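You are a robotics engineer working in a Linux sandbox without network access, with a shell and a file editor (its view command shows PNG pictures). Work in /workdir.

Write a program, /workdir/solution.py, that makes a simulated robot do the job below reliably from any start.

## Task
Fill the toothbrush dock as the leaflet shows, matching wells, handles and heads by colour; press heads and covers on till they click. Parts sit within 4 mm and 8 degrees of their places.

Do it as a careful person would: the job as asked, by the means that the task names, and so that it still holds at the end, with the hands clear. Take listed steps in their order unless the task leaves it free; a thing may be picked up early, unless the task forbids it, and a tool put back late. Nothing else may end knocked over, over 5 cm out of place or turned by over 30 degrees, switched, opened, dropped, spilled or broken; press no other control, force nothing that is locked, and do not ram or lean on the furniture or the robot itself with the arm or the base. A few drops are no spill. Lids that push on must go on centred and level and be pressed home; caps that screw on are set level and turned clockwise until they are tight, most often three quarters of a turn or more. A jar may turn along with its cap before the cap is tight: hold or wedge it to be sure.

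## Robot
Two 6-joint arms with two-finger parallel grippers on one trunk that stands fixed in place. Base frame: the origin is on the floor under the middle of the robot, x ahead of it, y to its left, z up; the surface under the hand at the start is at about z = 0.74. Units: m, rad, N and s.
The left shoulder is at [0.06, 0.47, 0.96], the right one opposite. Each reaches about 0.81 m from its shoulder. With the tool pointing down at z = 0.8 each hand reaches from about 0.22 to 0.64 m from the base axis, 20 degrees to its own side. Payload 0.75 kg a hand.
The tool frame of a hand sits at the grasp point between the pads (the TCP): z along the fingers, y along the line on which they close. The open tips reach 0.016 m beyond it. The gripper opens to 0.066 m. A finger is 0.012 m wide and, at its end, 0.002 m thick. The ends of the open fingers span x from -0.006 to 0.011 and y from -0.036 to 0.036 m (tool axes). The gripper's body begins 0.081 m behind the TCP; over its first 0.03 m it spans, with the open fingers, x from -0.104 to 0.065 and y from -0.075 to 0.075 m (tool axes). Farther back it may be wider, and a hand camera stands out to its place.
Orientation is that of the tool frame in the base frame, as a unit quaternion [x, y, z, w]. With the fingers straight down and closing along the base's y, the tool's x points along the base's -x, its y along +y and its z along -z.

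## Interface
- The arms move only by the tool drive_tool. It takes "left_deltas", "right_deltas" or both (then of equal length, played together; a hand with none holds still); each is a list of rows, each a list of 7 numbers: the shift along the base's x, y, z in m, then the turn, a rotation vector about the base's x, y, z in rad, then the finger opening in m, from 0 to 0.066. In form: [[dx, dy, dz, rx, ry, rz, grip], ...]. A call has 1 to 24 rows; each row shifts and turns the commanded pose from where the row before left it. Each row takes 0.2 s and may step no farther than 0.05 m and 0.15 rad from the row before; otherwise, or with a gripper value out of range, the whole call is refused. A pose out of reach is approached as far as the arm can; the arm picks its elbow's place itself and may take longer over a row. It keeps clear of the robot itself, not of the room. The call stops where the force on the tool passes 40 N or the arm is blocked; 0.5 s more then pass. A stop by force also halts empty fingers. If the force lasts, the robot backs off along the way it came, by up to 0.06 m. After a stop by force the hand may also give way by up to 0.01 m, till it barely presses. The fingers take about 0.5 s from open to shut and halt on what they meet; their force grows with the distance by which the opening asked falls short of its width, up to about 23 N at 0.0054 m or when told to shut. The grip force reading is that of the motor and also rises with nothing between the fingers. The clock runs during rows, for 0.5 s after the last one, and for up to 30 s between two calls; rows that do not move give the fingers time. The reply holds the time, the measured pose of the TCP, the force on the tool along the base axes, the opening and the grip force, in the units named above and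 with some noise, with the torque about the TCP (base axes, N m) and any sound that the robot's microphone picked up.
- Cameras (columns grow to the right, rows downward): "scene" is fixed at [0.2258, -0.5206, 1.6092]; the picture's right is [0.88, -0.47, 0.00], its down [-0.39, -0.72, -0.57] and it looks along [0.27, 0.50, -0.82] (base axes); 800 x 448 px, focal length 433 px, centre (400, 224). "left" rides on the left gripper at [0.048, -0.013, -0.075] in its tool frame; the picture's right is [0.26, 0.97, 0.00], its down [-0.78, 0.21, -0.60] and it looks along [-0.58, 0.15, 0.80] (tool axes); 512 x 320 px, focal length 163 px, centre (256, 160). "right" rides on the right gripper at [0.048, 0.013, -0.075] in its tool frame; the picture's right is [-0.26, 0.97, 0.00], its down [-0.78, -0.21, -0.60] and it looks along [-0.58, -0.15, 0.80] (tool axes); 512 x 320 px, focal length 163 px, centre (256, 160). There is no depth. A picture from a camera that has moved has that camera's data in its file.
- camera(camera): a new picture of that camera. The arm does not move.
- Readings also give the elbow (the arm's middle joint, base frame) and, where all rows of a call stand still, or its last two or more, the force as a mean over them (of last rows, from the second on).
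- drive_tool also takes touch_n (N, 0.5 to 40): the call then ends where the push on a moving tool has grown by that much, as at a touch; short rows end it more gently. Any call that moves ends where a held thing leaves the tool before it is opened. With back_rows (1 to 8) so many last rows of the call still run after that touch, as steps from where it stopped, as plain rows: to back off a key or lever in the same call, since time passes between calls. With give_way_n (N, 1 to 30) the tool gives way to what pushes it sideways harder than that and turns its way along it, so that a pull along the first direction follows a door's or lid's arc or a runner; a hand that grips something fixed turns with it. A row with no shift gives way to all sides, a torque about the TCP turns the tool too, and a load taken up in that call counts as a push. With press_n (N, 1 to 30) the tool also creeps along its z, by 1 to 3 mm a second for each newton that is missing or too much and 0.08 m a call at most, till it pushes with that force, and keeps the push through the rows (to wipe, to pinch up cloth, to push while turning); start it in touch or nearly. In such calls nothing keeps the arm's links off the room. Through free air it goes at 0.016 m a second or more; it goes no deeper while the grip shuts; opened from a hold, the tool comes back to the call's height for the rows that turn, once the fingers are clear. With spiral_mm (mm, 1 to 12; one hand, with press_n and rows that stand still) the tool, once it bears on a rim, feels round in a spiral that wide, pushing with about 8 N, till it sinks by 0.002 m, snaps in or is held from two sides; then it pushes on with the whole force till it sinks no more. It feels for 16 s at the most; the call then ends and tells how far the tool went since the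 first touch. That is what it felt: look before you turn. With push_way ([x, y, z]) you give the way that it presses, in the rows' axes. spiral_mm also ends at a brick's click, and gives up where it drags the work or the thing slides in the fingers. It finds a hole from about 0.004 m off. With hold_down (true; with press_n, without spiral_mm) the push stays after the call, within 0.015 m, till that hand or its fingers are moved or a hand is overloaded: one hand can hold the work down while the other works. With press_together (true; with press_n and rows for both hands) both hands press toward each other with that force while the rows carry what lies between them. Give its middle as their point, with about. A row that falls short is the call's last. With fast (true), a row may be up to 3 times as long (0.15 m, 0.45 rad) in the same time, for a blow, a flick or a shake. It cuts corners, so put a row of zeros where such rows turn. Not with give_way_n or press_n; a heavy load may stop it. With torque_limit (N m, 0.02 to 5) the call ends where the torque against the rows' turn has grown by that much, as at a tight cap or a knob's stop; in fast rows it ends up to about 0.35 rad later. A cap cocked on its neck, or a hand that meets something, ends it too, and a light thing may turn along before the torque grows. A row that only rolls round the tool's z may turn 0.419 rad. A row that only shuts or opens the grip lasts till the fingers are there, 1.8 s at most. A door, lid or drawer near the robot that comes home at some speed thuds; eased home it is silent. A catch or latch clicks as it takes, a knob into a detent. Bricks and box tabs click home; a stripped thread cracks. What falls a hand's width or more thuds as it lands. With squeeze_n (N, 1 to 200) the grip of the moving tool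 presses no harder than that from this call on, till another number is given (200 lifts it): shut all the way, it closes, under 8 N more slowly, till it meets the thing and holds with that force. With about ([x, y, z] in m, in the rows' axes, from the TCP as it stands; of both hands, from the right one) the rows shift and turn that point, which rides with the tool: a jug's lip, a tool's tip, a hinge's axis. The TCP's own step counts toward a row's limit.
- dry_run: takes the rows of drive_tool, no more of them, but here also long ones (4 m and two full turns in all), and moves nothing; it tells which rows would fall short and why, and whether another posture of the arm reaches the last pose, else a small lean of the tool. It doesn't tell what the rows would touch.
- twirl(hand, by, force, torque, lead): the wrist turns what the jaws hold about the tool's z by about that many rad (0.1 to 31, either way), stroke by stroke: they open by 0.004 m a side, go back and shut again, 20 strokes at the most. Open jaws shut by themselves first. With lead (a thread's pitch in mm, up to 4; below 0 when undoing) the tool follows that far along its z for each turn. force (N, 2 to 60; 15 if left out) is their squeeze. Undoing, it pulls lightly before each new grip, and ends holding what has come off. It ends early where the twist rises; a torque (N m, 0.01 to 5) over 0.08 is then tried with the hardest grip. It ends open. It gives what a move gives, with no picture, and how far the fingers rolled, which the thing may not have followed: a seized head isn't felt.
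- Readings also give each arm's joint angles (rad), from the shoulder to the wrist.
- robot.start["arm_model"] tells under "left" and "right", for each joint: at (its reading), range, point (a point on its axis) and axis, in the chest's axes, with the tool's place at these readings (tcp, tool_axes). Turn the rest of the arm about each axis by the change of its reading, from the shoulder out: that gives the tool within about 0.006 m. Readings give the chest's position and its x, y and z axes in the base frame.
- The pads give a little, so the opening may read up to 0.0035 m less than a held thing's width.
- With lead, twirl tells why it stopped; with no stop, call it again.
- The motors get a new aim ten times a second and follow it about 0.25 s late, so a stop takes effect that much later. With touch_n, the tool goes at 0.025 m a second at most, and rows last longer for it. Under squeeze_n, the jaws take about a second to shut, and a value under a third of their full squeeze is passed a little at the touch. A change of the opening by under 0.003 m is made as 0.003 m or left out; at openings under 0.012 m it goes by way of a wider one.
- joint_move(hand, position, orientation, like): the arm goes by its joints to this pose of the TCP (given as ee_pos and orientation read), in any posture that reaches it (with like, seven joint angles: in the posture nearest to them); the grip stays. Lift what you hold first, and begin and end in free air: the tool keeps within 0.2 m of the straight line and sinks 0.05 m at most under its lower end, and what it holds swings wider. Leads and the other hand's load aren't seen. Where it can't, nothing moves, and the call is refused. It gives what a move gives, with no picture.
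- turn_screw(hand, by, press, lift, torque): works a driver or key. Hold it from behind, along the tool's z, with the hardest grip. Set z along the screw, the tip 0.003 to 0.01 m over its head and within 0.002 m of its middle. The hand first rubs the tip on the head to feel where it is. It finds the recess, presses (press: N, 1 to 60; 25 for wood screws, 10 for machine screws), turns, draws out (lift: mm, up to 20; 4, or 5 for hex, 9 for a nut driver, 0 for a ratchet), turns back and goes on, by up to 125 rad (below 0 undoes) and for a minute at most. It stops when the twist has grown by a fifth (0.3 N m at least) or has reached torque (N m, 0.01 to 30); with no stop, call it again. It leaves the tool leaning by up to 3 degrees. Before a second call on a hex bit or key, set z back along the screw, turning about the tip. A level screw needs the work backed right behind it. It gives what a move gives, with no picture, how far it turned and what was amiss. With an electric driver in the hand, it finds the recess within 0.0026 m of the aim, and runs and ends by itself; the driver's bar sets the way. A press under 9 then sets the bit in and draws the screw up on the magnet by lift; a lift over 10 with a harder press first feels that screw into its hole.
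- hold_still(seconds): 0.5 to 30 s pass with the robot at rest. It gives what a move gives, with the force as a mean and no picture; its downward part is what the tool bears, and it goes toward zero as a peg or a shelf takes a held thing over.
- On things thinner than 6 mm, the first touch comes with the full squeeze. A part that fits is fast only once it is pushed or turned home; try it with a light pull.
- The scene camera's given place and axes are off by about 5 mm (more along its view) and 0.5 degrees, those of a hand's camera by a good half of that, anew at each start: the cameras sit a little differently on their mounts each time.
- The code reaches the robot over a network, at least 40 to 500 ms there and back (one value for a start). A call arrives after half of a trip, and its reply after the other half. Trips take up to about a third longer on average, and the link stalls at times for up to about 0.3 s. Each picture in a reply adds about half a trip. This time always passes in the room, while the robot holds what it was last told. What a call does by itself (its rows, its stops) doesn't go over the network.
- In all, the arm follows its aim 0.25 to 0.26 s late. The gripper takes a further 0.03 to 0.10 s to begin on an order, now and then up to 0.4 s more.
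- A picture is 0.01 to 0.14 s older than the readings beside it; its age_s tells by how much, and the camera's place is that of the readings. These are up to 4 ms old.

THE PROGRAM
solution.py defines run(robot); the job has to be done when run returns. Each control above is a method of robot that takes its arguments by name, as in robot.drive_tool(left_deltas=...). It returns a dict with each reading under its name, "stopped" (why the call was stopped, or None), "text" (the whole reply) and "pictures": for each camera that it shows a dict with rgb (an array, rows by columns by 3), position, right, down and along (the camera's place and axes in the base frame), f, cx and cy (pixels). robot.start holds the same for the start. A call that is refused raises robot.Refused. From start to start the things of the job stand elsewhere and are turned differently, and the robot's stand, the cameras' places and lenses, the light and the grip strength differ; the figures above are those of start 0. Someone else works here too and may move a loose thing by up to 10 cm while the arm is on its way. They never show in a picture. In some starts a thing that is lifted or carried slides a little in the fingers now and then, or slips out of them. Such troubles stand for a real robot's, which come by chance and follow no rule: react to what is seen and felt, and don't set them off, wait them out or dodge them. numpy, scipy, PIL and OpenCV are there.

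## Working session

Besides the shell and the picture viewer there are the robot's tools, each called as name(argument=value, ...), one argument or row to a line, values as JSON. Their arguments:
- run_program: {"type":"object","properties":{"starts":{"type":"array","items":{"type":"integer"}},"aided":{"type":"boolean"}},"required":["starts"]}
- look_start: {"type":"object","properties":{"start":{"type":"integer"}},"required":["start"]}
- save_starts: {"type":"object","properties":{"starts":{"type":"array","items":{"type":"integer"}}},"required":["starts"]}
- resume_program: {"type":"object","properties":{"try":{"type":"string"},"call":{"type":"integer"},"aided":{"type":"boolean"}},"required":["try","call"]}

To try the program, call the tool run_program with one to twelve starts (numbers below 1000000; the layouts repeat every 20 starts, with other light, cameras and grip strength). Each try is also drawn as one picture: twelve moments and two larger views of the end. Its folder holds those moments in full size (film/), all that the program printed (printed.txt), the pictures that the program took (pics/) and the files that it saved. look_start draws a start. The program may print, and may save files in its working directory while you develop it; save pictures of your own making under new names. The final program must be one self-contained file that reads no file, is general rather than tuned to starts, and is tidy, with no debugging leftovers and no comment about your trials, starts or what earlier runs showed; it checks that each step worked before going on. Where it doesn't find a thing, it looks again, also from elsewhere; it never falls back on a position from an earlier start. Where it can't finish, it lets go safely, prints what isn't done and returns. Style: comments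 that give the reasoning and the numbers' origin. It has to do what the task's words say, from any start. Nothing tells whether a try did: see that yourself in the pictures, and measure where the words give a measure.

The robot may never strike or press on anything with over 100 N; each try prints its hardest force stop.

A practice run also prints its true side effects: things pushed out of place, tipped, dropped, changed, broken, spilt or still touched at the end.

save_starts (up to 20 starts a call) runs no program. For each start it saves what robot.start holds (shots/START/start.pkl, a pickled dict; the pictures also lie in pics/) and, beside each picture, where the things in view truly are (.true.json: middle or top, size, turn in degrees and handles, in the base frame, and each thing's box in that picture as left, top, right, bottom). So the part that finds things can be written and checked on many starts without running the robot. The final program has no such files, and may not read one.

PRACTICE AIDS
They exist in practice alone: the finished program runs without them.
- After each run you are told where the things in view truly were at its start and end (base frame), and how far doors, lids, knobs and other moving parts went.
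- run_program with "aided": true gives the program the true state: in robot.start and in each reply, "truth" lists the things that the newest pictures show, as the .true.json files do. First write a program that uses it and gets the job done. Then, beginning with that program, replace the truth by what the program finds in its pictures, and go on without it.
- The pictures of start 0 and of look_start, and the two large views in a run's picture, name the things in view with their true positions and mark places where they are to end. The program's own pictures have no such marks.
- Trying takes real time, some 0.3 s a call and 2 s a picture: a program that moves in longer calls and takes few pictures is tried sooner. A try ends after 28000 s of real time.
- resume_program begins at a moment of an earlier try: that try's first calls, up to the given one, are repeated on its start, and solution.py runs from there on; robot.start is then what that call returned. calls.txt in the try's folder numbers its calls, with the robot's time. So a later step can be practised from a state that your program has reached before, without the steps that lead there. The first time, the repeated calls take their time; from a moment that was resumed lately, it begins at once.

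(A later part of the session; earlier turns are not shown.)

```bash
cd /workdir && cat src/a_*.py src/b_*.py
```

```text
"""Fill the toothbrush dock: handles, then heads, then covers, then the pump.

The arms' readings are off by millimetres and degrees, so nothing is placed by them alone. One Kalman filter holds the
errors of both arms and all cameras together with the pose of every thing, and each picture refines it by the outlines
that it shows. Each part is looked at again before it is taken, before it is set in, and after it is let go.
Lengths are in m and angles in rad, unless a table says mm or degrees.
"""
import collections
import contextlib
import functools
import itertools

import cv2
import numpy as np
from scipy import linalg, ndimage, spatial
from scipy.sparse import csgraph
from scipy.spatial.transform import Rotation

MM = 0.001
DEG = np.pi / 180
TABLE = 0.74
EYE = np.eye(3)
UP = EYE[2]
dbg = say = lambda *a: None  #dev


class Trouble(Exception):
    """A step did not work out; whoever catches this looks again and plans anew."""


# ---------------------------------------------------------------- geometry

def turn(vector):
    return Rotation.from_rotvec(vector).as_matrix()


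def turn_vector(matrix):
    return Rotation.from_matrix(matrix).as_rotvec()


def about(axis, angle):
    """Rotation about coordinate axis 0, 1 or 2; an array of angles gives an array of matrices."""
    cos, sin = np.cos(angle), np.sin(angle)
    i, j = (axis + 1) % 3, (axis + 2) % 3
    matrix = np.zeros(np.shape(angle) + (3, 3))
    matrix[..., axis, axis] = 1
    matrix[..., i, i] = matrix[..., j, j] = cos
    matrix[..., j, i], matrix[..., i, j] = sin, -sin
    return matrix


def unit(vector):
    return vector / (np.linalg.norm(vector, axis=-1, keepdims=True) + 1e-12)


def swing(start, end):
    """The shortest rotation that takes one direction to another."""
    normal = np.cross(start, end)
    return turn(unit(normal) * np.arctan2(np.linalg.norm(normal), start @ end))


def frame_along(axis):
    """Some axes whose z is this one."""
    return about(2, np.arctan2(axis[..., 1], axis[..., 0])) @ about(1, np.arccos(np.clip(axis[..., 2], -1, 1)))


def angle_between(one, other):
    return np.arccos(np.clip(one @ other, -1, 1))


def twists(point, axes):
    """6 x 6: the motions (speed at the base origin, spin) of shifts along three axes and of turns about them."""
    return np.block([[axes, np.cross(point, axes.T).T], [np.zeros((3, 3)), axes]])


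# ---------------------------------------------------------------- kinematics

# The arm as robot.start["arm_model"] describes it: waist, shoulder, elbow and a spherical wrist. The right arm mirrors
# the left. The elbow reads STRAIGHT when it is stretched. The model's third joint never moves and is left out.
SIDE = {"left": -1, "right": 1}
OTHER = {"left": "right", "right": "left"}
SHOULDER = {hand: np.array([0.06, -0.47 * side, 0.96]) for hand, side in SIDE.items()}
UPPER_ARM, FOREARM, HAND, STRAIGHT = 0.3058, 0.3, 0.2, 0.196
JOINT_LOW = np.array([-3.054, -1.815, 0.035, -3.054, -1.833, -3.054])
JOINT_HIGH = np.array([3.054, 1.222, 3.107, 3.054, 2.199, 3.054])
FLANGE = about(1, np.pi / 2)
OPEN = 0.066


def chain(hand, q):
    """Tool position and axes, and a point on and the direction of each joint's axis; q may hold many postures."""
    side, q = SIDE[hand], np.moveaxis(q, -1, 0)
    waist = about(2, side * q[0])
    elbow = SHOULDER[hand] + UPPER_ARM * (waist @ about(1, q[1] + STRAIGHT - np.pi / 2))[..., 0]
    fore = waist @ about(1, q[1] + q[2] - np.pi / 2)
    wrist = elbow + FOREARM * fore[..., 0]
    palm = fore @ about(0, side * q[3]) @ about(1, q[4])
    axes = palm @ about(0, side * q[5]) @ FLANGE
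    shoulder = np.broadcast_to(SHOULDER[hand], elbow.shape)
    points = np.stack([shoulder, shoulder, elbow, wrist, wrist, wrist], -2)
    ways = np.stack([side * waist[..., 2], waist[..., 1], waist[..., 1], side * fore[..., 0], palm[..., 1],
                     side * palm[..., 0]], -2)
    return wrist + HAND * axes[..., 2], axes, points, ways


def jacobian(hand, q):
    """6 x 6: how the tool shifts and turns with each joint."""
    position, _, points, ways = chain(hand, q)
    return np.vstack([np.cross(ways, position - points).T, ways.T])


def solve_joints(hand, position, axes, like=None):
    """Elbow-up joint angles for one pose or many; NaN where out of reach. Of the wrist's two postures it takes the
    one nearer to `like`, or else the one with less roll of the forearm."""
    side = SIDE[hand]
    reach = position - HAND * axes[..., 2] - SHOULDER[hand]
    cos = ((reach ** 2).sum(-1) - UPPER_ARM ** 2 - FOREARM ** 2) / (2 * UPPER_ARM * FOREARM)
    bend = np.arccos(np.where(np.abs(cos) < 1, cos, np.nan))
    rise = (np.arctan2(reach[..., 2], np.hypot(reach[..., 0], reach[..., 1]))
            + np.arctan2(FOREARM * np.sin(bend), UPPER_ARM + FOREARM * np.cos(bend)))
    heading = np.arctan2(reach[..., 1], reach[..., 0])
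    rest = np.swapaxes(about(2, heading) @ about(1, bend - rise), -1, -2) @ axes @ FLANGE.T
    q = np.stack([side * heading, np.pi / 2 - STRAIGHT - rise, bend + STRAIGHT,
                  side * np.arctan2(rest[..., 1, 0], -rest[..., 2, 0]), np.arccos(np.clip(rest[..., 0, 0], -1, 1)),
                  side * np.arctan2(rest[..., 0, 1], rest[..., 0, 2])], -1)
    flipped = q * [1, 1, 1, 1, -1, 1] - np.sign(q) * [0, 0, 0, np.pi, 0, np.pi]
    like = np.zeros(6) if like is None else like
    cost = [np.abs(option - like)[..., 3::2] @ [[4], [1]] for option in (q, flipped)]
    return np.where(cost[0] <= cost[1], q, flipped)


def refine_joints(hand, q, position, axes, doubt):
    """The joint readings are coarse (0.8 mm at the tool), so they are fitted to a finer reading of the tool's pose.
    `doubt` is that of the joints, the position and the axes."""
    guess = q
    for _ in range(2):
        at, turned = chain(hand, q)[:2]
        scale = np.repeat(doubt[1:], 3)
        rows = np.vstack([jacobian(hand, q) / scale[:, None], np.eye(6) / doubt[0]])
        miss = np.r_[np.r_[position - at, turn_vector(axes @ turned.T)] / scale, (guess - q) / doubt[0]]
        q = q + np.linalg.lstsq(rows, miss, rcond=None)[0]
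    return q


def tool_axes(heading, tilt):
    """Fingers tilted from straight down toward a heading, closing level, with the camera on the lower side."""
    return about(2, heading) @ about(1, np.pi - tilt)


def camera_mount(hand):
    """Place and axes (right, down, along) of a hand's camera in its tool frame: the task's figures, to more digits."""
    side = SIDE[hand]
    along = unit(np.array([-0.5771, -0.1529 * side, 0.8022]))
    right = unit(np.cross(UP, along)) * -1
    return np.array([0.0484, 0.013 * side, -0.0748]), np.stack([right, np.cross(along, right), along], 1)
# ---------------------------------------------------------------- the things

COLOURS = ("blue", "pink", "green", "yellow")

# Profiles of the round parts as measured in close pictures: height (mm), radius (mm), and the look of the stretch that
# begins there. "own" is the part's colour; None has no look that could be told from a background.
PROFILES = {
    "handle": [(0, 0, "own"), (0, 13.15, "own"), (48, 13.5, "own"), (111.7, 12.35, "own"), (111.7, 9.8, "white"),
               (120.5, 9.6, "white"), (120.5, 2, None), (139, 2, None), (139, 0, None)],
    "head": [(0, 0, "own"), (0, 7.3, "own"), (19.5, 7.4, "own"), (29, 5.25, "own"), (38, 3.8, None), (48, 3.6, None),
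             (48, 7, None), (68, 7, None), (68, 0, None)],
    "cover": [(0, 0, "white"), (0, 13, "white"), (9, 13, "white"), (9, 12.4, "clear"), (82, 11.3, "clear"),
              (84, 9.5, "clear"), (84, 0, None)],
    "pump": [(0, 0, "pale"), (0, 17, "pale"), (20, 17, "red"), (34, 17, None), (46, 17, "pale"), (98, 17, "pale"),
             (104, 14, "pale"), (104, 11.8, "red"), (122, 11.8, "red"), (126, 9, "red"), (126, 0, None)],
}
# Length, width, height and look of the dock and of the two boards that the parts come on.
BOXES = {"dock": (0.3, 0.08, 0.036, None), "board": (0.2, 0.13, 0.008, "wood")}
# The wells' middles along the dock, the ring painted round the coloured ones (outer, inner radius), and their depth.
WELLS = np.array([-115, -60, -5, 50, 112]) * MM
RING = (23.6 * MM, 16.45 * MM)
WELL_DEPTH = 0.024
# Corners of a finger in the tool frame, y counted from its pad; fitted to the hand cameras' pictures. Each edge is
# (corner, corner, the share of it that is straight, a corner on its inner side).
FINGER_CORNERS = np.array([[9.63, 0.11, 15.71], [-1.47, 0.04, 15.65], [-26.56, 6.96, -54.04], [8.78, 2.65, 13.5],
                           [15.25, 19.1, -20.61]]) * MM
FINGER_EDGES = ((0, 1, np.linspace(0.3, 0.7, 3), 4), (1, 2, np.linspace(0.06, 0.75, 12), 4),
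                (3, 4, np.linspace(0.06, 0.6, 10), 2))


class Lathe:
    """A round surface about the z axis through `centre`."""
    CIRCLE = np.c_[np.cos(np.arange(28) * np.pi / 14), np.sin(np.arange(28) * np.pi / 14), np.zeros(28)]

    def __init__(self, profile, colour=None, centre=(0, 0, 0)):
        self.z, self.r = np.array([node[:2] for node in profile]).T * MM
        self.looks = [colour if node[2] == "own" else node[2] for node in profile]
        self.normals = unit(np.c_[np.diff(self.z), -np.diff(self.r)])
        self.centre = np.array(centre)
        self.cones = [(self.z[i], self.r[i], self.z[i + 1], self.r[i + 1]) for i in range(len(profile) - 1)
                      if self.z[i + 1] > self.z[i]]
        self.corners = np.concatenate([self.CIRCLE[::2] * r + UP * z for z, r in zip(self.z, self.r)])

    def outline(self, eye):
        """Yields (points, tangents, outward ways, look inside) of each edge that faces the eye."""
        eye = eye - self.centre
        for edge in itertools.chain(self.flanks(eye), self.rims(eye)):
            if edge[3] and len(edge[0]):
                yield (edge[0] + self.centre,) + edge[1:]

    def flanks(self, eye):
        for i in np.nonzero(np.diff(self.z) > 4 * MM)[0]:
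            length = self.z[i + 1] - self.z[i]
            slope = (self.r[i + 1] - self.r[i]) / length
            grazing = (self.r[i] + slope * (eye[2] - self.z[i])) / np.hypot(*eye[:2])
            if abs(grazing) < 0.9:
                count = int(np.clip(length / (2.5 * MM), 3, 20))
                rise = np.tile((np.arange(count) + 0.7) / (count + 0.4), 2)[:, None] * length
                angle = np.repeat(np.arctan2(eye[1], eye[0]) + np.array([1, -1]) * np.arccos(grazing), count)
                out = np.c_[np.cos(angle), np.sin(angle), 0 * angle]
                yield out * (self.r[i] + slope * rise) + UP * (self.z[i] + rise), out * slope + UP, out, self.looks[i]

    def rims(self, eye):
        out = self.CIRCLE
        for i in range(1, len(self.z) - 1):
            points, tangents = out * self.r[i] + UP * self.z[i], np.cross(UP, out)
            (r0, z0), (r1, z1) = self.normals[i - 1:i + 1]
            normals = [out * r0 + UP * z0, out * r1 + UP * z1]
            facing = [(unit(eye - points) * normal).sum(1) for normal in normals]
            looks = self.looks[i - 1:i + 1]
            if r0 * z1 - z0 * r1 > 0.05:
                for side in (0, 1):
                    keep = (facing[side] > 0.1) & (facing[1 - side] < 0)
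                    yield points[keep], tangents[keep], (normals[0] + normals[1])[keep], looks[side]
            if looks[0] != looks[1]:
                # Where two looks meet, the edge is sought by the one that is not white.
                side = int(looks[0] in ("white", "pale", None))
                way = (out * -z1 + UP * r1) * -1 if side else out * -z0 + UP * r0
                keep = (facing[side] > 0.15) & (facing[1 - side] > 0)
                if looks[1 - side] or self.normals[i - side, 1] or self.normals[i - 1 + side, 1]:
                    yield points[keep], tangents[keep], way[keep], looks[side]

    def hides(self, eye, points, slack):
        """Which points lie behind this solid, thinned by `slack`, as seen from the eye."""
        eye, rays = eye - self.centre, points - eye
        rise = np.where(np.abs(rays[:, 2]) < 1e-9, 1e-9, rays[:, 2])
        flat, across = (rays[:, :2] ** 2).sum(1), rays[:, :2] @ eye[:2]
        hidden = np.zeros(len(points), bool)
        for z0, r0, z1, r1 in self.cones:
            ends = (z0 + slack - eye[2]) / rise, (z1 - slack - eye[2]) / rise
            first, last = np.maximum(np.minimum(*ends), 0), np.minimum(np.maximum(*ends), 0.997)
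            slope = (r1 - r0) / (z1 - z0)
            radius = r0 - slack + slope * (eye[2] - z0)
            a, b = flat - (slope * rise) ** 2, across - radius * slope * rise
            shares = np.stack([first, last, np.clip(-b / np.maximum(a, 1e-12), first, last)])
            hidden |= (last > first) & ((a * shares ** 2 + 2 * b * shares).min(0) + eye[:2] @ eye[:2] < radius ** 2)
        return hidden


class Box:
    """A box that stands on the origin."""

    def __init__(self, length, width, height, look):
        self.half, self.look = np.array([length, width, height]) / 2, look
        self.centre = UP * height / 2
        self.corners = self.centre + self.half * list(itertools.product(np.linspace(-1, 1, 11), (-1, 1), (-1, 1)))

    def outline(self, eye):
        eye = eye - self.centre
        for along, (one, other) in itertools.product((0, 1), itertools.product((-1, 1), repeat=2)):
            across = 1 - along
            if self.look and (one * eye[across] > self.half[across]) != (other * eye[2] > self.half[2]):
                out = one * EYE[across] + other * UP
                points = self.centre + self.half * (out + np.outer(np.linspace(-0.9, 0.9, 14), EYE[along]))
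                yield points, np.tile(EYE[along], (14, 1)), np.tile(out, (14, 1)), self.look

    def hides(self, eye, points, slack):
        rays = points - eye
        rays = np.where(np.abs(rays) < 1e-9, 1e-9, rays)
        ends = [(self.centre + sign * (self.half - slack) - eye) / rays for sign in (-1, 1)]
        return np.maximum(np.minimum(*ends).max(1), 0) < np.minimum(np.maximum(*ends).min(1), 0.997)


def finger_outline(width):
    for mirror in (1, -1):
        corners = (FINGER_CORNERS + [0, width / 2, 0]) * [1, mirror, 1]
        for start, end, shares, inner in FINGER_EDGES:
            points = corners[start] + np.outer(shares, corners[end] - corners[start])
            yield points, np.tile(corners[end] - corners[start], (len(shares), 1)), points - corners[inner], "dark"


class Thing:
    """Its origin is the middle of its foot (a cover's open end) and its z axis points to its top. The pose is in the
    base frame, or in the tool frame while a hand holds it. The dock's `colour` lists those of its wells."""

    def __init__(self, kind, colour, position, axes):
        self.kind, self.colour, self.position, self.axes = kind, colour, np.array(position, float), axes
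        self.hand = self.columns = self.doubt = self.seat = None
        self.pegs, self.lost = [], False
        if kind in BOXES:
            self.solid = Box(*BOXES[kind])
        else:
            self.solid = Lathe(PROFILES[kind], colour)
            self.length, self.radius = self.solid.z.max(), self.solid.r.max()
        self.surfaces = [self.solid]
        if kind == "dock":
            outer, inner = np.array(RING) / MM
            ring = [(0, outer + 3, None), (0, outer, "own"), (0, inner, None), (-5, inner, None)]
            self.surfaces += [Lathe(ring, name, (x, 0, BOXES[kind][2])) for x, name in zip(WELLS, colour)]

    def __str__(self):
        return f"{self.colour} {self.kind}" if self.colour in COLOURS else self.kind


# ---------------------------------------------------------------- the robot's shape

# A finger's cross-sections in the tool frame (mm): z, x from and to, and y from and to, counted from its pad. The
# body is a set of balls (x, y, z, radius): rail, motor, wrist, the block on the -x side and the camera on the +x side.
# Both follow the task's spans and the pictures of one hand taken by the other.
FINGER_SECTIONS = np.array([[15.7, -1.5, 9.6, 0, 2], [3, -6, 11, 0, 7.7], [-20.6, -14.5, 16, 3, 19],
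                            [-54, -27, 25, 7, 35], [-81, -30, 30, 7, 40]])
BODY_BALLS = np.array([[x, y, -99, 21] for x in (-12, 12) for y in (-58, -29, 0, 29, 58)]
                      + [[0, 0, -130, 42], [0, 0, -165, 40], [0, 0, -200, 40], [-45, 0, -130, 27], [-82, -8, -102, 26],
                         [-82, 8, -102, 26], [-75, 0, -122, 28], [48, 0, -92, 22], [35, 0, -110, 22]]) * MM
ARM_RADIUS = 0.04
PADS = np.array([3.5, 0, 8.5]) * MM


def finger_balls():
    balls = []
    for z in (14.5, 11, 6, 0, -8, -18, -30, -45, -62):
        low, high, inner, outer = (np.interp(-z, -FINGER_SECTIONS[:, 0], column) for column in FINGER_SECTIONS.T[1:])
        radius = (outer - inner) / 2
        balls += [[x, inner + radius, z, radius] for x in np.linspace(low + radius, high - radius, 3)]
    return np.array(balls) * MM


FINGER_BALLS = np.vstack([finger_balls(), finger_balls() * [1, -1, 1, 1]])
# Where along upper arm and forearm a ball lies, as shares of shoulder, elbow and wrist.
LINK_BALLS = np.array([np.roll([1 - share, share, 0], link) for link in (0, 1) for share in (0.2, 0.4, 0.6, 0.8, 1)])[:-1]


def hand_balls(hand, widths, load=None):
    """Centres in the tool frame, for n openings, and radii of balls that enclose a hand and what it holds."""
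    balls = [FINGER_BALLS, BODY_BALLS, [[48 * MM, 13 * MM * SIDE[hand], -80 * MM, 18 * MM]]]
    if load:
        heights = np.linspace(0.5 * load.radius, load.length - 0.5 * load.radius, 9)
        balls.append(np.c_[load.position + np.outer(heights, load.axes[:, 2]), np.full(9, load.radius)])
    balls = np.concatenate(balls)
    sides = np.sign(balls[:, 1]) * (np.arange(len(balls)) < len(FINGER_BALLS))
    return balls[:, :3] + np.multiply.outer(np.ravel(widths) / 2, np.outer(sides, EYE[1])), balls[:, 3]


def arm_balls(model, hand, q, widths, load=None):
    """Centres in the base frame, for n postures, and radii of balls that enclose a whole arm."""
    position, axes, points, _ = model.true_chain(hand, q)
    local, radii = hand_balls(hand, widths, load)
    centres = np.concatenate([LINK_BALLS @ points[:, 1:4], position[:, None] + local @ np.swapaxes(axes, 1, 2)], 1)
    return centres, np.r_[np.full(len(LINK_BALLS), ARM_RADIUS), radii]


def behind(eye, points, centres, radii):
    """Which points the balls hide from the eye. Those round the eye itself are the camera's own."""
    centres, radii = centres - eye, radii * (np.linalg.norm(centres - eye, axis=1) > radii + 5 * MM)
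    along = unit(points - eye) @ centres.T
    nearest = np.clip(along, 0, np.linalg.norm(points - eye, axis=-1, keepdims=True))
    return ((centres ** 2).sum(1) - 2 * nearest * along + nearest ** 2 < radii ** 2).any(-1)
```

```bash
cd /workdir && cat src/c_*.py
```

```text
# ---------------------------------------------------------------- pictures

def step(value, softness):
    return 1 / (1 + np.exp(-np.clip(value / softness, -30, 30)))


def tones(rgb):
    """Redness, blueness and brightness as logarithms, so that shade changes only the last."""
    red, green, blue = np.moveaxis(np.log(np.maximum(rgb, 0) + 0.04), -1, 0)
    return red - green, blue - green, (red + green + blue) / 3


# How much a pixel has each look, from its tones relative to the table's grey. The bounds lie midway between the
# measured tones of a look and those of its nearest neighbour (yellow and wood, pink and red, clear and table).
LOOKS = {
    "blue": lambda r, b, light: step(b - r - 0.27, 0.05) * step(b - 0.15, 0.04),
    "pink": lambda r, b, light: step(r - 0.24, 0.04) * step(b + 0.08, 0.04) * step(0.85 - r + b, 0.06),
    "green": lambda r, b, light: step(-r - 0.15, 0.05) * step(-b - 0.15, 0.05),
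    "yellow": lambda r, b, light: step(-b - 0.45 - 3 * np.maximum(r - 0.2, 0), 0.06) * step(r + 0.05, 0.05),
    "red": lambda r, b, light: step(r - b - 0.8, 0.06) * step(b + 0.35, 0.05),
    "wood": lambda r, b, light: step(r - 0.12, 0.04) * step(0.5 - r, 0.04) * step(-b - 0.2, 0.04),
    "white": lambda r, b, light: step(light + 0.7, 0.1) * step(0.3 - np.hypot(r - 0.08, b + 0.05), 0.04),
    "pale": lambda r, b, light: step(light + 1.35, 0.1) * step(0.3 - np.hypot(r - 0.05, b + 0.05), 0.04),
    "bright": lambda r, b, light: step(light - 0.05, 0.07) * step(0.3 - np.hypot(r - 0.08, b + 0.05), 0.04),
    "clear": lambda r, b, light: step(b - r - 0.06, 0.02) * step(0.27 - b + r, 0.05) * step(light + 0.8, 0.1),
    "grey": lambda r, b, light: step(light + 1.05, 0.08) * step(-0.33 - light, 0.04) * step(0.15 - np.hypot(r, b), 0.03),
    "dark": lambda r, b, light: step(-0.6 - light, 0.1) * step(0.3 - np.hypot(r, b), 0.05),
    "black": lambda r, b, light: step(-1.35 - light, 0.1) * step(0.3 - np.hypot(r, b), 0.05),
}
GAMMA = 1.6


def given_pose(picture):
    axes = np.stack([picture["right"], picture["down"], picture["along"]], 1)
    return np.array(picture["position"]), turn(turn_vector(axes))


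class View:
    """One picture, with the arms' joints and openings at its time. `position` and `axes` are the camera's pose: at
    first as given, then as the model has it."""

    def __init__(self, camera, picture, joints, widths, grey=None):
        self.camera, self.joints, self.widths = camera, dict(joints), dict(widths)
        self.rgb, self.focal = picture["rgb"], picture["f"]
        self.centre = np.array([picture["cx"], picture["cy"]]) - 0.5
        self.position, self.axes = self.given = given_pose(picture)
        self.grey = self.table_colour(grey)
        self.image = (self.rgb / self.grey).astype(np.float32)

    def table_colour(self, otherwise):
        """The colour of the lit table top, which takes out the camera's cast and the light's."""
        grid = np.mgrid[0.28:0.68:40j, -0.55:0.55:90j].reshape(2, -1).T
        pixels, seen = self.project(np.c_[grid, np.full(len(grid), TABLE)])
        colours = self.rgb[tuple(pixels[seen].astype(int).T[::-1])].astype(float)
        colours = colours[(colours.min(1) > 0.72 * colours.max(1)) & (colours.min(1) > 55)]
        if len(colours) < 40:
            return np.full(3, 170.0) if otherwise is None else otherwise
        return np.median(colours[colours.sum(1) >= np.percentile(colours.sum(1), 40)], 0)

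    def project(self, points, border=0):
        """Pixels of points in the base frame, and whether they lie in the picture."""
        local = (points - self.position) @ self.axes
        pixels = self.centre + self.focal * local[..., :2] / np.maximum(local[..., 2:], MM)
        size = np.array(self.rgb.shape[1::-1]) - 1
        return pixels, (local[..., 2] > 0.02) & ((pixels >= border) & (pixels <= size - border)).all(-1)

    def gradient(self, points, normals):
        """How far each point's pixel moves along its normal when the point moves along x, y and z."""
        local = (points - self.position) @ self.axes
        sloped = np.c_[normals, -(normals * local[:, :2]).sum(1) / local[:, 2]]
        return sloped @ self.axes.T * self.focal / local[:, 2:]

    def find_edges(self, pixels, normals, looks, reach):
        """Searches `reach` pixels to both sides of each point for a step from its look to something else. Gives the
        offset along the normal, whether a step was found, and whether the robot's black is in the way."""
        offsets = np.arange(-2 * np.ceil(reach.max()) - 7, 2 * np.ceil(reach.max()) + 8) / 2
        line = pixels[:, None] + offsets[:, None] * normals[:, None]
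        beside = normals[:, None, ::-1] * [-0.8, 0.8]
        colours = sum(cv2.remap(self.image, (line + k * beside).astype(np.float32), None, cv2.INTER_CUBIC,
                                borderMode=cv2.BORDER_REPLICATE) for k in (-1, 0, 1)) / 3
        shades = np.array(tones(colours))
        match = np.zeros(colours.shape[:2])
        for look in set(looks):
            match[looks == look] = LOOKS[look](*shades[:, looks == look])
        black = LOOKS["black"](*shades) * (looks != "dark")[:, None]

        def shifted(values, samples):
            return values[:, 5 + samples:len(offsets) - 5 + samples]

        # The lens blurs light, not the picture's gamma-coded values; in those a bright thing would seem swollen.
        light = np.maximum(colours, 0) ** GAMMA
        slope = np.linalg.norm(shifted(light, 1) - shifted(light, -1)
                               + (shifted(light, 2) - shifted(light, -2)) / 2, axis=2)
        inside = np.maximum(shifted(match, -3), shifted(match, -4))
        evidence = inside * (1 - np.minimum(shifted(match, 3), shifted(match, 4)))
        # A clear cover takes on the colour of what lies behind it, but is always bluer than that.
        blue = shades[1] - shades[0]
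        bluer = step(shifted(blue, -4) - shifted(blue, 4) - 0.05, 0.015) * step(0.5 - np.abs(shifted(blue, -4)), 0.05)
        # White is told from the table's grey only where it is the brighter.
        brighter = inside * step(shifted(shades[2], -3) - shifted(shades[2], 4) - 0.12, 0.03)
        evidence = np.where((looks == "white")[:, None], np.maximum(evidence, brighter), evidence)
        contrast = np.linalg.norm([shifted(shade, -3) - shifted(shade, 3) for shade in shades], axis=0)
        evidence = np.where((looks == "pale")[:, None], inside * step(contrast - 0.13, 0.03), evidence)
        evidence = np.where((looks == "clear")[:, None], bluer, evidence) * (1 - shifted(black, 4))
        offsets = offsets[6:-6]
        before, here, after = slope[:, :-2], slope[:, 1:-1], slope[:, 2:]
        near = np.exp(-0.5 * (offsets / reach[:, None]) ** 2) * (np.abs(offsets) <= reach[:, None])
        score = ((here >= before) & (here > after)) * evidence[:, 1:-1] * here ** 0.3 * near
        best = np.arange(len(pixels)), score.argmax(1)
        curve = np.minimum(before[best] - 2 * here[best] + after[best], -1e-9)
        found = (score[best] > 0) & (evidence[:, 1:-1][best] > 0.35)
        middle = black.shape[1] // 2
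        blocked = black[:, middle - 4:middle + 5].max(1) > 0.5
        return offsets[best[1]] + found * 0.25 * (before[best] - after[best]) / curve, found, blocked


# ---------------------------------------------------------------- the model

# Spread of each arm's errors: six joint zeros (the task's 2 to 6 degrees at the tool lie mostly in the wrist), the
# shift and tilt of its foot, and the shift and turn of its camera. Then the scene camera's shift and turn.
ARM_DOUBT = np.r_[0.02, 0.025, 0.025, 0.05, 0.04, 0.05, [4 * MM] * 3, 0.006, 0.006, [3 * MM] * 3, [0.004] * 3]
ERROR_DOUBT = np.r_[ARM_DOUBT, ARM_DOUBT, [7 * MM] * 3, [0.01] * 3]
CAMERA_COLUMNS = {"left": np.arange(17), "right": np.arange(17, 34), "scene": np.arange(34, 40)}
# An edge is found to 0.1 to 0.2 px, but neighbours err alike, so each counts for less. A whole edge may also seem
# swollen by blur, and a whole picture may be off by what the arm crept since it was taken.
EDGE_DOUBT, SWELL_DOUBT = 0.4, 0.25
PICTURE_DOUBT = np.r_[[0.12 * MM] * 3, [0.0005] * 3]


def unseen(fits, due):
    """Whether too little of a thing's outline was found for it to be there. Where a thing is, half or more of the
    points that are due fit; up to a quarter may fit by chance where it is not."""
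    return fits < 0.3 * due - 10


def well_seen(fits, due):
    return fits > max(0.4 * due, 25)


class Edges:
    """The edge points of one view: `local` in the frame of their `owner`, the index of a thing (-1: the fingers), and
    the line in the picture (`normals`, `distance`) that each was found on."""

    def __init__(self, **columns):
        self.__dict__.update(columns)

    def only(self, keep):
        return Edges(**{name: values[keep] for name, values in self.__dict__.items()})


class Model:
    """Extended Kalman filter over the errors of arms and cameras and the poses of the things (six columns each)."""

    def __init__(self):
        self.errors, self.cov, self.things = 0 * ERROR_DOUBT, np.diag(ERROR_DOUBT ** 2), []

    def add(self, thing, doubt):
        thing.columns, thing.doubt = len(self.cov) + np.arange(6), doubt
        self.cov = np.pad(self.cov, (0, 6))
        self.things.append(thing)
        self.loosen(thing, doubt)
        return thing

    def remove(self, thing):
        self.cov = np.delete(np.delete(self.cov, thing.columns, 0), thing.columns, 1)
        self.things.remove(thing)
        for index, other in enumerate(self.things):
            other.columns = len(self.errors) + 6 * index + np.arange(6)

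    def loosen(self, thing, doubt):
        """Adds doubt about a thing's shifts and turns, in the frame that its pose is kept in. It turns about its foot
        or, if it is held, about the pads. Gives the changes of the estimate that the doubts stand for."""
        spread = np.zeros((len(self.cov), 6))
        spread[thing.columns] = twists(PADS - thing.position if thing.hand else np.zeros(3), EYE) * doubt
        self.cov = self.cov + spread @ spread.T
        return spread

    def forget(self, thing, which):
        """Makes some of a thing's six coordinates certain at their present values."""
        self.cov[thing.columns[which]] = self.cov[:, thing.columns[which]] = 0

    def true_chain(self, hand, q):
        """As chain(), but where the arm truly is at these readings."""
        errors = self.errors[CAMERA_COLUMNS[hand]]
        position, axes, points, ways = chain(hand, q + errors[:6])
        tilt = turn([*errors[9:11], 0])
        foot = SHOULDER[hand] + errors[6:9] - tilt @ SHOULDER[hand]
        return foot + position @ tilt.T, tilt @ axes, foot + points @ tilt.T, ways @ tilt.T

    def joints_for(self, hand, position, axes, like=None):
        """The readings at which the tool truly has this pose."""
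        errors = self.errors[CAMERA_COLUMNS[hand]]
        tilt = turn([*errors[9:11], 0])
        upright = SHOULDER[hand] + (position - SHOULDER[hand] - errors[6:9]) @ tilt
        return solve_joints(hand, upright, tilt.T @ axes, like) - errors[:6]

    def tool(self, hand, q):
        """Position, axes and twists (how it moves with each column) of a tool; pose() and aim() give the same."""
        position, axes, points, ways = self.true_chain(hand, q)
        motion = np.zeros((6, len(self.cov)))
        motion[:, CAMERA_COLUMNS[hand][:11]] = np.hstack([np.hstack([np.cross(points, ways), ways]).T,
                                                          twists(SHOULDER[hand], EYE)[:, :5]])
        return position, axes, motion

    def frame(self, hand, joints):
        return self.tool(hand, joints[hand]) if hand else (np.zeros(3), EYE, np.zeros((6, len(self.cov))))

    def pose(self, thing, joints):
        origin, axes, motion = self.frame(thing.hand, joints)
        position = origin + axes @ thing.position
        motion[:, thing.columns] = twists(position, axes)
        return position, axes @ thing.axes, motion

    def aim(self, view):
        """Sets the view's camera pose from the present errors."""
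        columns = CAMERA_COLUMNS[view.camera][-6:]
        hand = view.camera if view.camera in SIDE else None
        origin, axes, motion = self.frame(hand, view.joints)
        offset, mount = camera_mount(hand) if hand else view.given
        view.position = origin + axes @ (offset + self.errors[columns[:3]])
        view.axes = axes @ turn(self.errors[columns[3:]]) @ mount
        motion[:, columns] = twists(view.position, axes)
        return view.position, view.axes, motion

    def hand_over(self, thing, hand, joints):
        """From now on the thing rides with this hand, or with none."""
        position, axes, motion = self.pose(thing, joints)
        origin, frame, carried = self.frame(hand, joints)
        change = np.eye(len(self.cov))
        change[thing.columns] = np.linalg.solve(twists(position, frame), motion - carried)
        self.cov = change @ self.cov @ change.T
        thing.hand, thing.position, thing.axes = hand, (position - origin) @ frame, frame.T @ axes

    def snapshot(self):
        return self.errors, [(thing.position, thing.axes) for thing in self.things]

    def restore(self, snapshot, change):
        self.errors = snapshot[0] + change[:len(self.errors)]
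        for thing, (position, axes) in zip(self.things, snapshot[1]):
            thing.position = position + change[thing.columns[:3]]
            thing.axes = turn(change[thing.columns[3:]]) @ axes

    def poses(self, view):
        """The poses of all things at a view's time, and last that of the tool that the camera rides on."""
        own = view.camera if view.camera in SIDE else None
        return [self.pose(thing, view.joints) for thing in self.things] + [self.frame(own, view.joints)]

    def linearise(self, view, edges):
        """Each edge point's pixel, how it moves along its normal with each column, and how with the camera alone."""
        poses, camera = self.poses(view), self.aim(view)[2]
        points = np.zeros_like(edges.local)
        rows, jitter = np.zeros((len(points), len(self.cov))), np.zeros((len(points), 6))
        for owner in np.unique(edges.owner):
            mine, (position, axes, motion) = edges.owner == owner, poses[owner]
            points[mine] = position + edges.local[mine] @ axes.T
            gradient = view.gradient(points[mine], edges.normals[mine])
            lever = np.c_[gradient, np.cross(points[mine], gradient)]
            rows[mine] = lever @ (motion - camera)
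            if owner >= 0 and self.things[owner].hand != view.camera:
                jitter[mine] = lever @ twists(view.position, EYE)
        return view.project(points)[0], rows, jitter

    def hidden(self, view, points, poses, slack=0.4 * MM):
        """Which points an arm or a thing hides from the view."""
        hidden = np.zeros(len(points), bool)
        for hand in SIDE:
            centres, radii = arm_balls(self, hand, view.joints[hand][None], view.widths[hand])
            hidden |= behind(view.position, points, centres[0], radii)
        for thing, (position, axes, _) in zip(self.things, poses):
            hidden |= thing.solid.hides((view.position - position) @ axes, (points - position) @ axes, slack)
        return hidden

    def expect(self, view, only):
        """The edge points that the view should show, of all things or of those in `only`."""
        self.aim(view)
        poses, pieces = self.poses(view), []
        for owner, (thing, (position, axes, _)) in enumerate(zip(self.things, poses)):
            if only is None or thing in only:
                eye = (view.position - position) @ axes
                pieces += [(owner, edge) for surface in thing.surfaces for edge in surface.outline(eye)]
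        if view.widths.get(view.camera, 0) > OPEN - MM:
            pieces += [(-1, edge) for edge in finger_outline(view.widths[view.camera])]
        if not pieces:
            return None
        counts = [len(edge[0]) for _, edge in pieces]
        owner = np.repeat([index for index, _ in pieces], counts)
        local, tangents, outward = (np.concatenate([edge[k] for _, edge in pieces]) for k in range(3))
        axes = np.array([pose[1] for pose in poses])[owner]
        points = np.array([pose[0] for pose in poses])[owner] + np.einsum("nij,nj->ni", axes, local)
        pixels, seen = view.project(points, border=4)
        along, out = (view.project(points + 0.1 * MM * np.einsum("nij,nj->ni", axes, unit(way)))[0] - pixels
                      for way in (tangents, outward))
        normals = unit(along[:, ::-1] * [-1, 1])
        across = (normals * out).sum(1)
        # An edge is of no use where its samples crowd, or where 5 mm of the thing fill less than 1.5 pixels.
        seen &= (np.abs(across) > 0.03) & (np.linalg.norm(along, axis=1) > 0.02)
        seen[seen] &= ~self.hidden(view, points[seen], poses) | (owner[seen] < 0)
        edges = Edges(owner=owner, local=local, normals=normals * np.sign(across)[:, None],
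                      group=np.repeat(np.arange(len(pieces)), counts),
                      looks=np.repeat([edge[3] for _, edge in pieces], counts))
        return edges.only(seen) if seen.any() else None

    def measure(self, view, cov, limit, only):
        """Seeks each expected edge as far as its doubt goes, within `limit` pixels."""
        edges = self.expect(view, only)
        if edges is not None:
            pixels, rows, _ = self.linearise(view, edges)
            edges.reach = np.clip(2.5 * np.sqrt(np.abs((rows @ cov * rows).sum(1))), 2, limit)
            edges.offset, edges.found, edges.blocked = view.find_edges(pixels, edges.normals, edges.looks, edges.reach)
            edges.distance = (pixels * edges.normals).sum(1) + edges.offset
        return edges

    def weigh(self, view, edges, change):
        """What one view's edges add to the normal equations, with its swell and jitter eliminated."""
        pixels, rows, jitter = self.linearise(view, edges)
        miss = edges.distance - (pixels * edges.normals).sum(1)
        scale = np.maximum(edges.reach / 4, EDGE_DOUBT)
        weights = 1 / (scale ** 2 + miss ** 2)
        nuisance = np.c_[jitter * PICTURE_DOUBT, SWELL_DOUBT * (edges.group[:, None] == np.unique(edges.group))]
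        both = np.c_[rows, miss + rows @ change]
        mixed = nuisance.T @ (both * weights[:, None])
        inner = nuisance.T @ (nuisance * weights[:, None]) + np.eye(nuisance.shape[1])
        return both.T @ (both * weights[:, None]) - mixed.T @ np.linalg.solve(inner, mixed)

    def support(self, measured):
        """For each thing, how many of its edge points fit, and how many should have."""
        counts = np.zeros((len(self.things) + 1, 2))
        for _, edges in measured:
            fits = edges.found & (np.abs(edges.offset) < 1)
            np.add.at(counts, edges.owner, np.c_[fits, fits | ~edges.blocked & ~np.isin(edges.looks, ("white", "pale"))])
        return dict(zip(self.things, counts))

    def solve(self, measured, start, change):
        """One Gauss-Newton step from the estimate `start` + `change`. Gives the new change and its covariance."""
        total = np.zeros((len(change) + 1,) * 2)
        for view, edges in measured:
            if len(edges.owner):
                total += self.weigh(view, edges, change)
        cov = np.linalg.solve(np.eye(len(change)) + self.cov @ total[:-1, :-1], self.cov)
        change = cov @ total[:-1, -1]
        self.restore(start, change)
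        return change, (cov + cov.T) / 2

    def fit(self, views, limits, only, start, change):
        """Fits the things to the views from the estimate `start` + `change` on, searching less far in each round. A
        thing whose outline is not found is left as it was and does not sway the rest."""
        self.restore(start, change)
        for limit in (*limits, limits[-1]):
            measured = [(view, self.measure(view, self.cov, limit, only)) for view in views]
            measured = [(view, edges) for view, edges in measured if edges is not None]
            support = self.support(measured)
            doubted = [index for index, (fits, due) in enumerate(support.values())
                       if limit == limits[-1] and fits < max(0.25 * due, 4)]
            measured = [(view, edges.only(edges.found & ~np.isin(edges.owner, doubted))) for view, edges in measured]
            for _ in range(2):
                change, cov = self.solve(measured, start, change)
        return support, change, cov

    def update(self, views, limits, only=None, afresh=False):
        """Takes the views into the estimate and returns the support of each thing. With `afresh` all that earlier
        fits have told is dropped, except as a place to start from, so that no view counts twice."""
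        start, change = self.snapshot(), np.zeros(len(self.cov))
        if afresh:
            change[:len(ERROR_DOUBT)] = self.errors
            start = 0 * ERROR_DOUBT, start[1]
            self.cov = np.diag(np.concatenate([ERROR_DOUBT, *(thing.doubt for thing in self.things)]) ** 2)
        support, _, self.cov = self.fit(views, limits, only, start, change)
        for view in views:
            self.aim(view)
        return support

    def worst_fit(self, views):
        """The share of the outlines that fit, in the view where it is least; one that shows little has no say."""
        measured = [(view, self.measure(view, 0 * self.cov, 2, None)) for view in views]
        counts = [sum(self.support([pair]).values()) for pair in measured if pair[1] is not None]
        return min((fits + 30) / (due + 30) for fits, due in counts)

    def calibrate(self, views):
        """Fits arms and cameras afresh. Errors that cancel in most postures may leave one view some 10 pixels off, so
        the search goes that far, and is repeated till every view fits. The faint covers would only mislead it."""
        for _ in range(3):
            self.update(views, (20, 14, 9, 5, 3, 2), [thing for thing in self.things if thing.kind != "cover"], True)
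            dbg('calibrate', self.worst_fit(views))  #dev
            if self.worst_fit(views) > 0.6:
                break

    def pursue(self, views, thing, doubt, rng):
        """As update(), for one part that may have moved farther than an edge can be told from its neighbours: the
        fit starts from several poses. One away from the expected pose has to be clearly better to be believed."""
        spread, start, best = self.loosen(thing, doubt), self.snapshot(), None
        for attempt, size in enumerate(np.repeat([0, 1, 2], [1, 6, 8])):
            support, change, cov = self.fit(views, (10, 5, 2), [thing], start, spread @ rng.normal(size=6) * size)
            fits, due = support[thing]
            score = fits - 0.3 * due - 5 * size
            if best is None or score > best[0] and well_seen(fits, due):
                best = score, (fits, due), change, cov
            if best[1][0] > (0.8 - 0.02 * attempt) * best[1][1] + 5:
                break
        self.restore(start, best[2])
        self.cov = best[3]
        return best[1]
```

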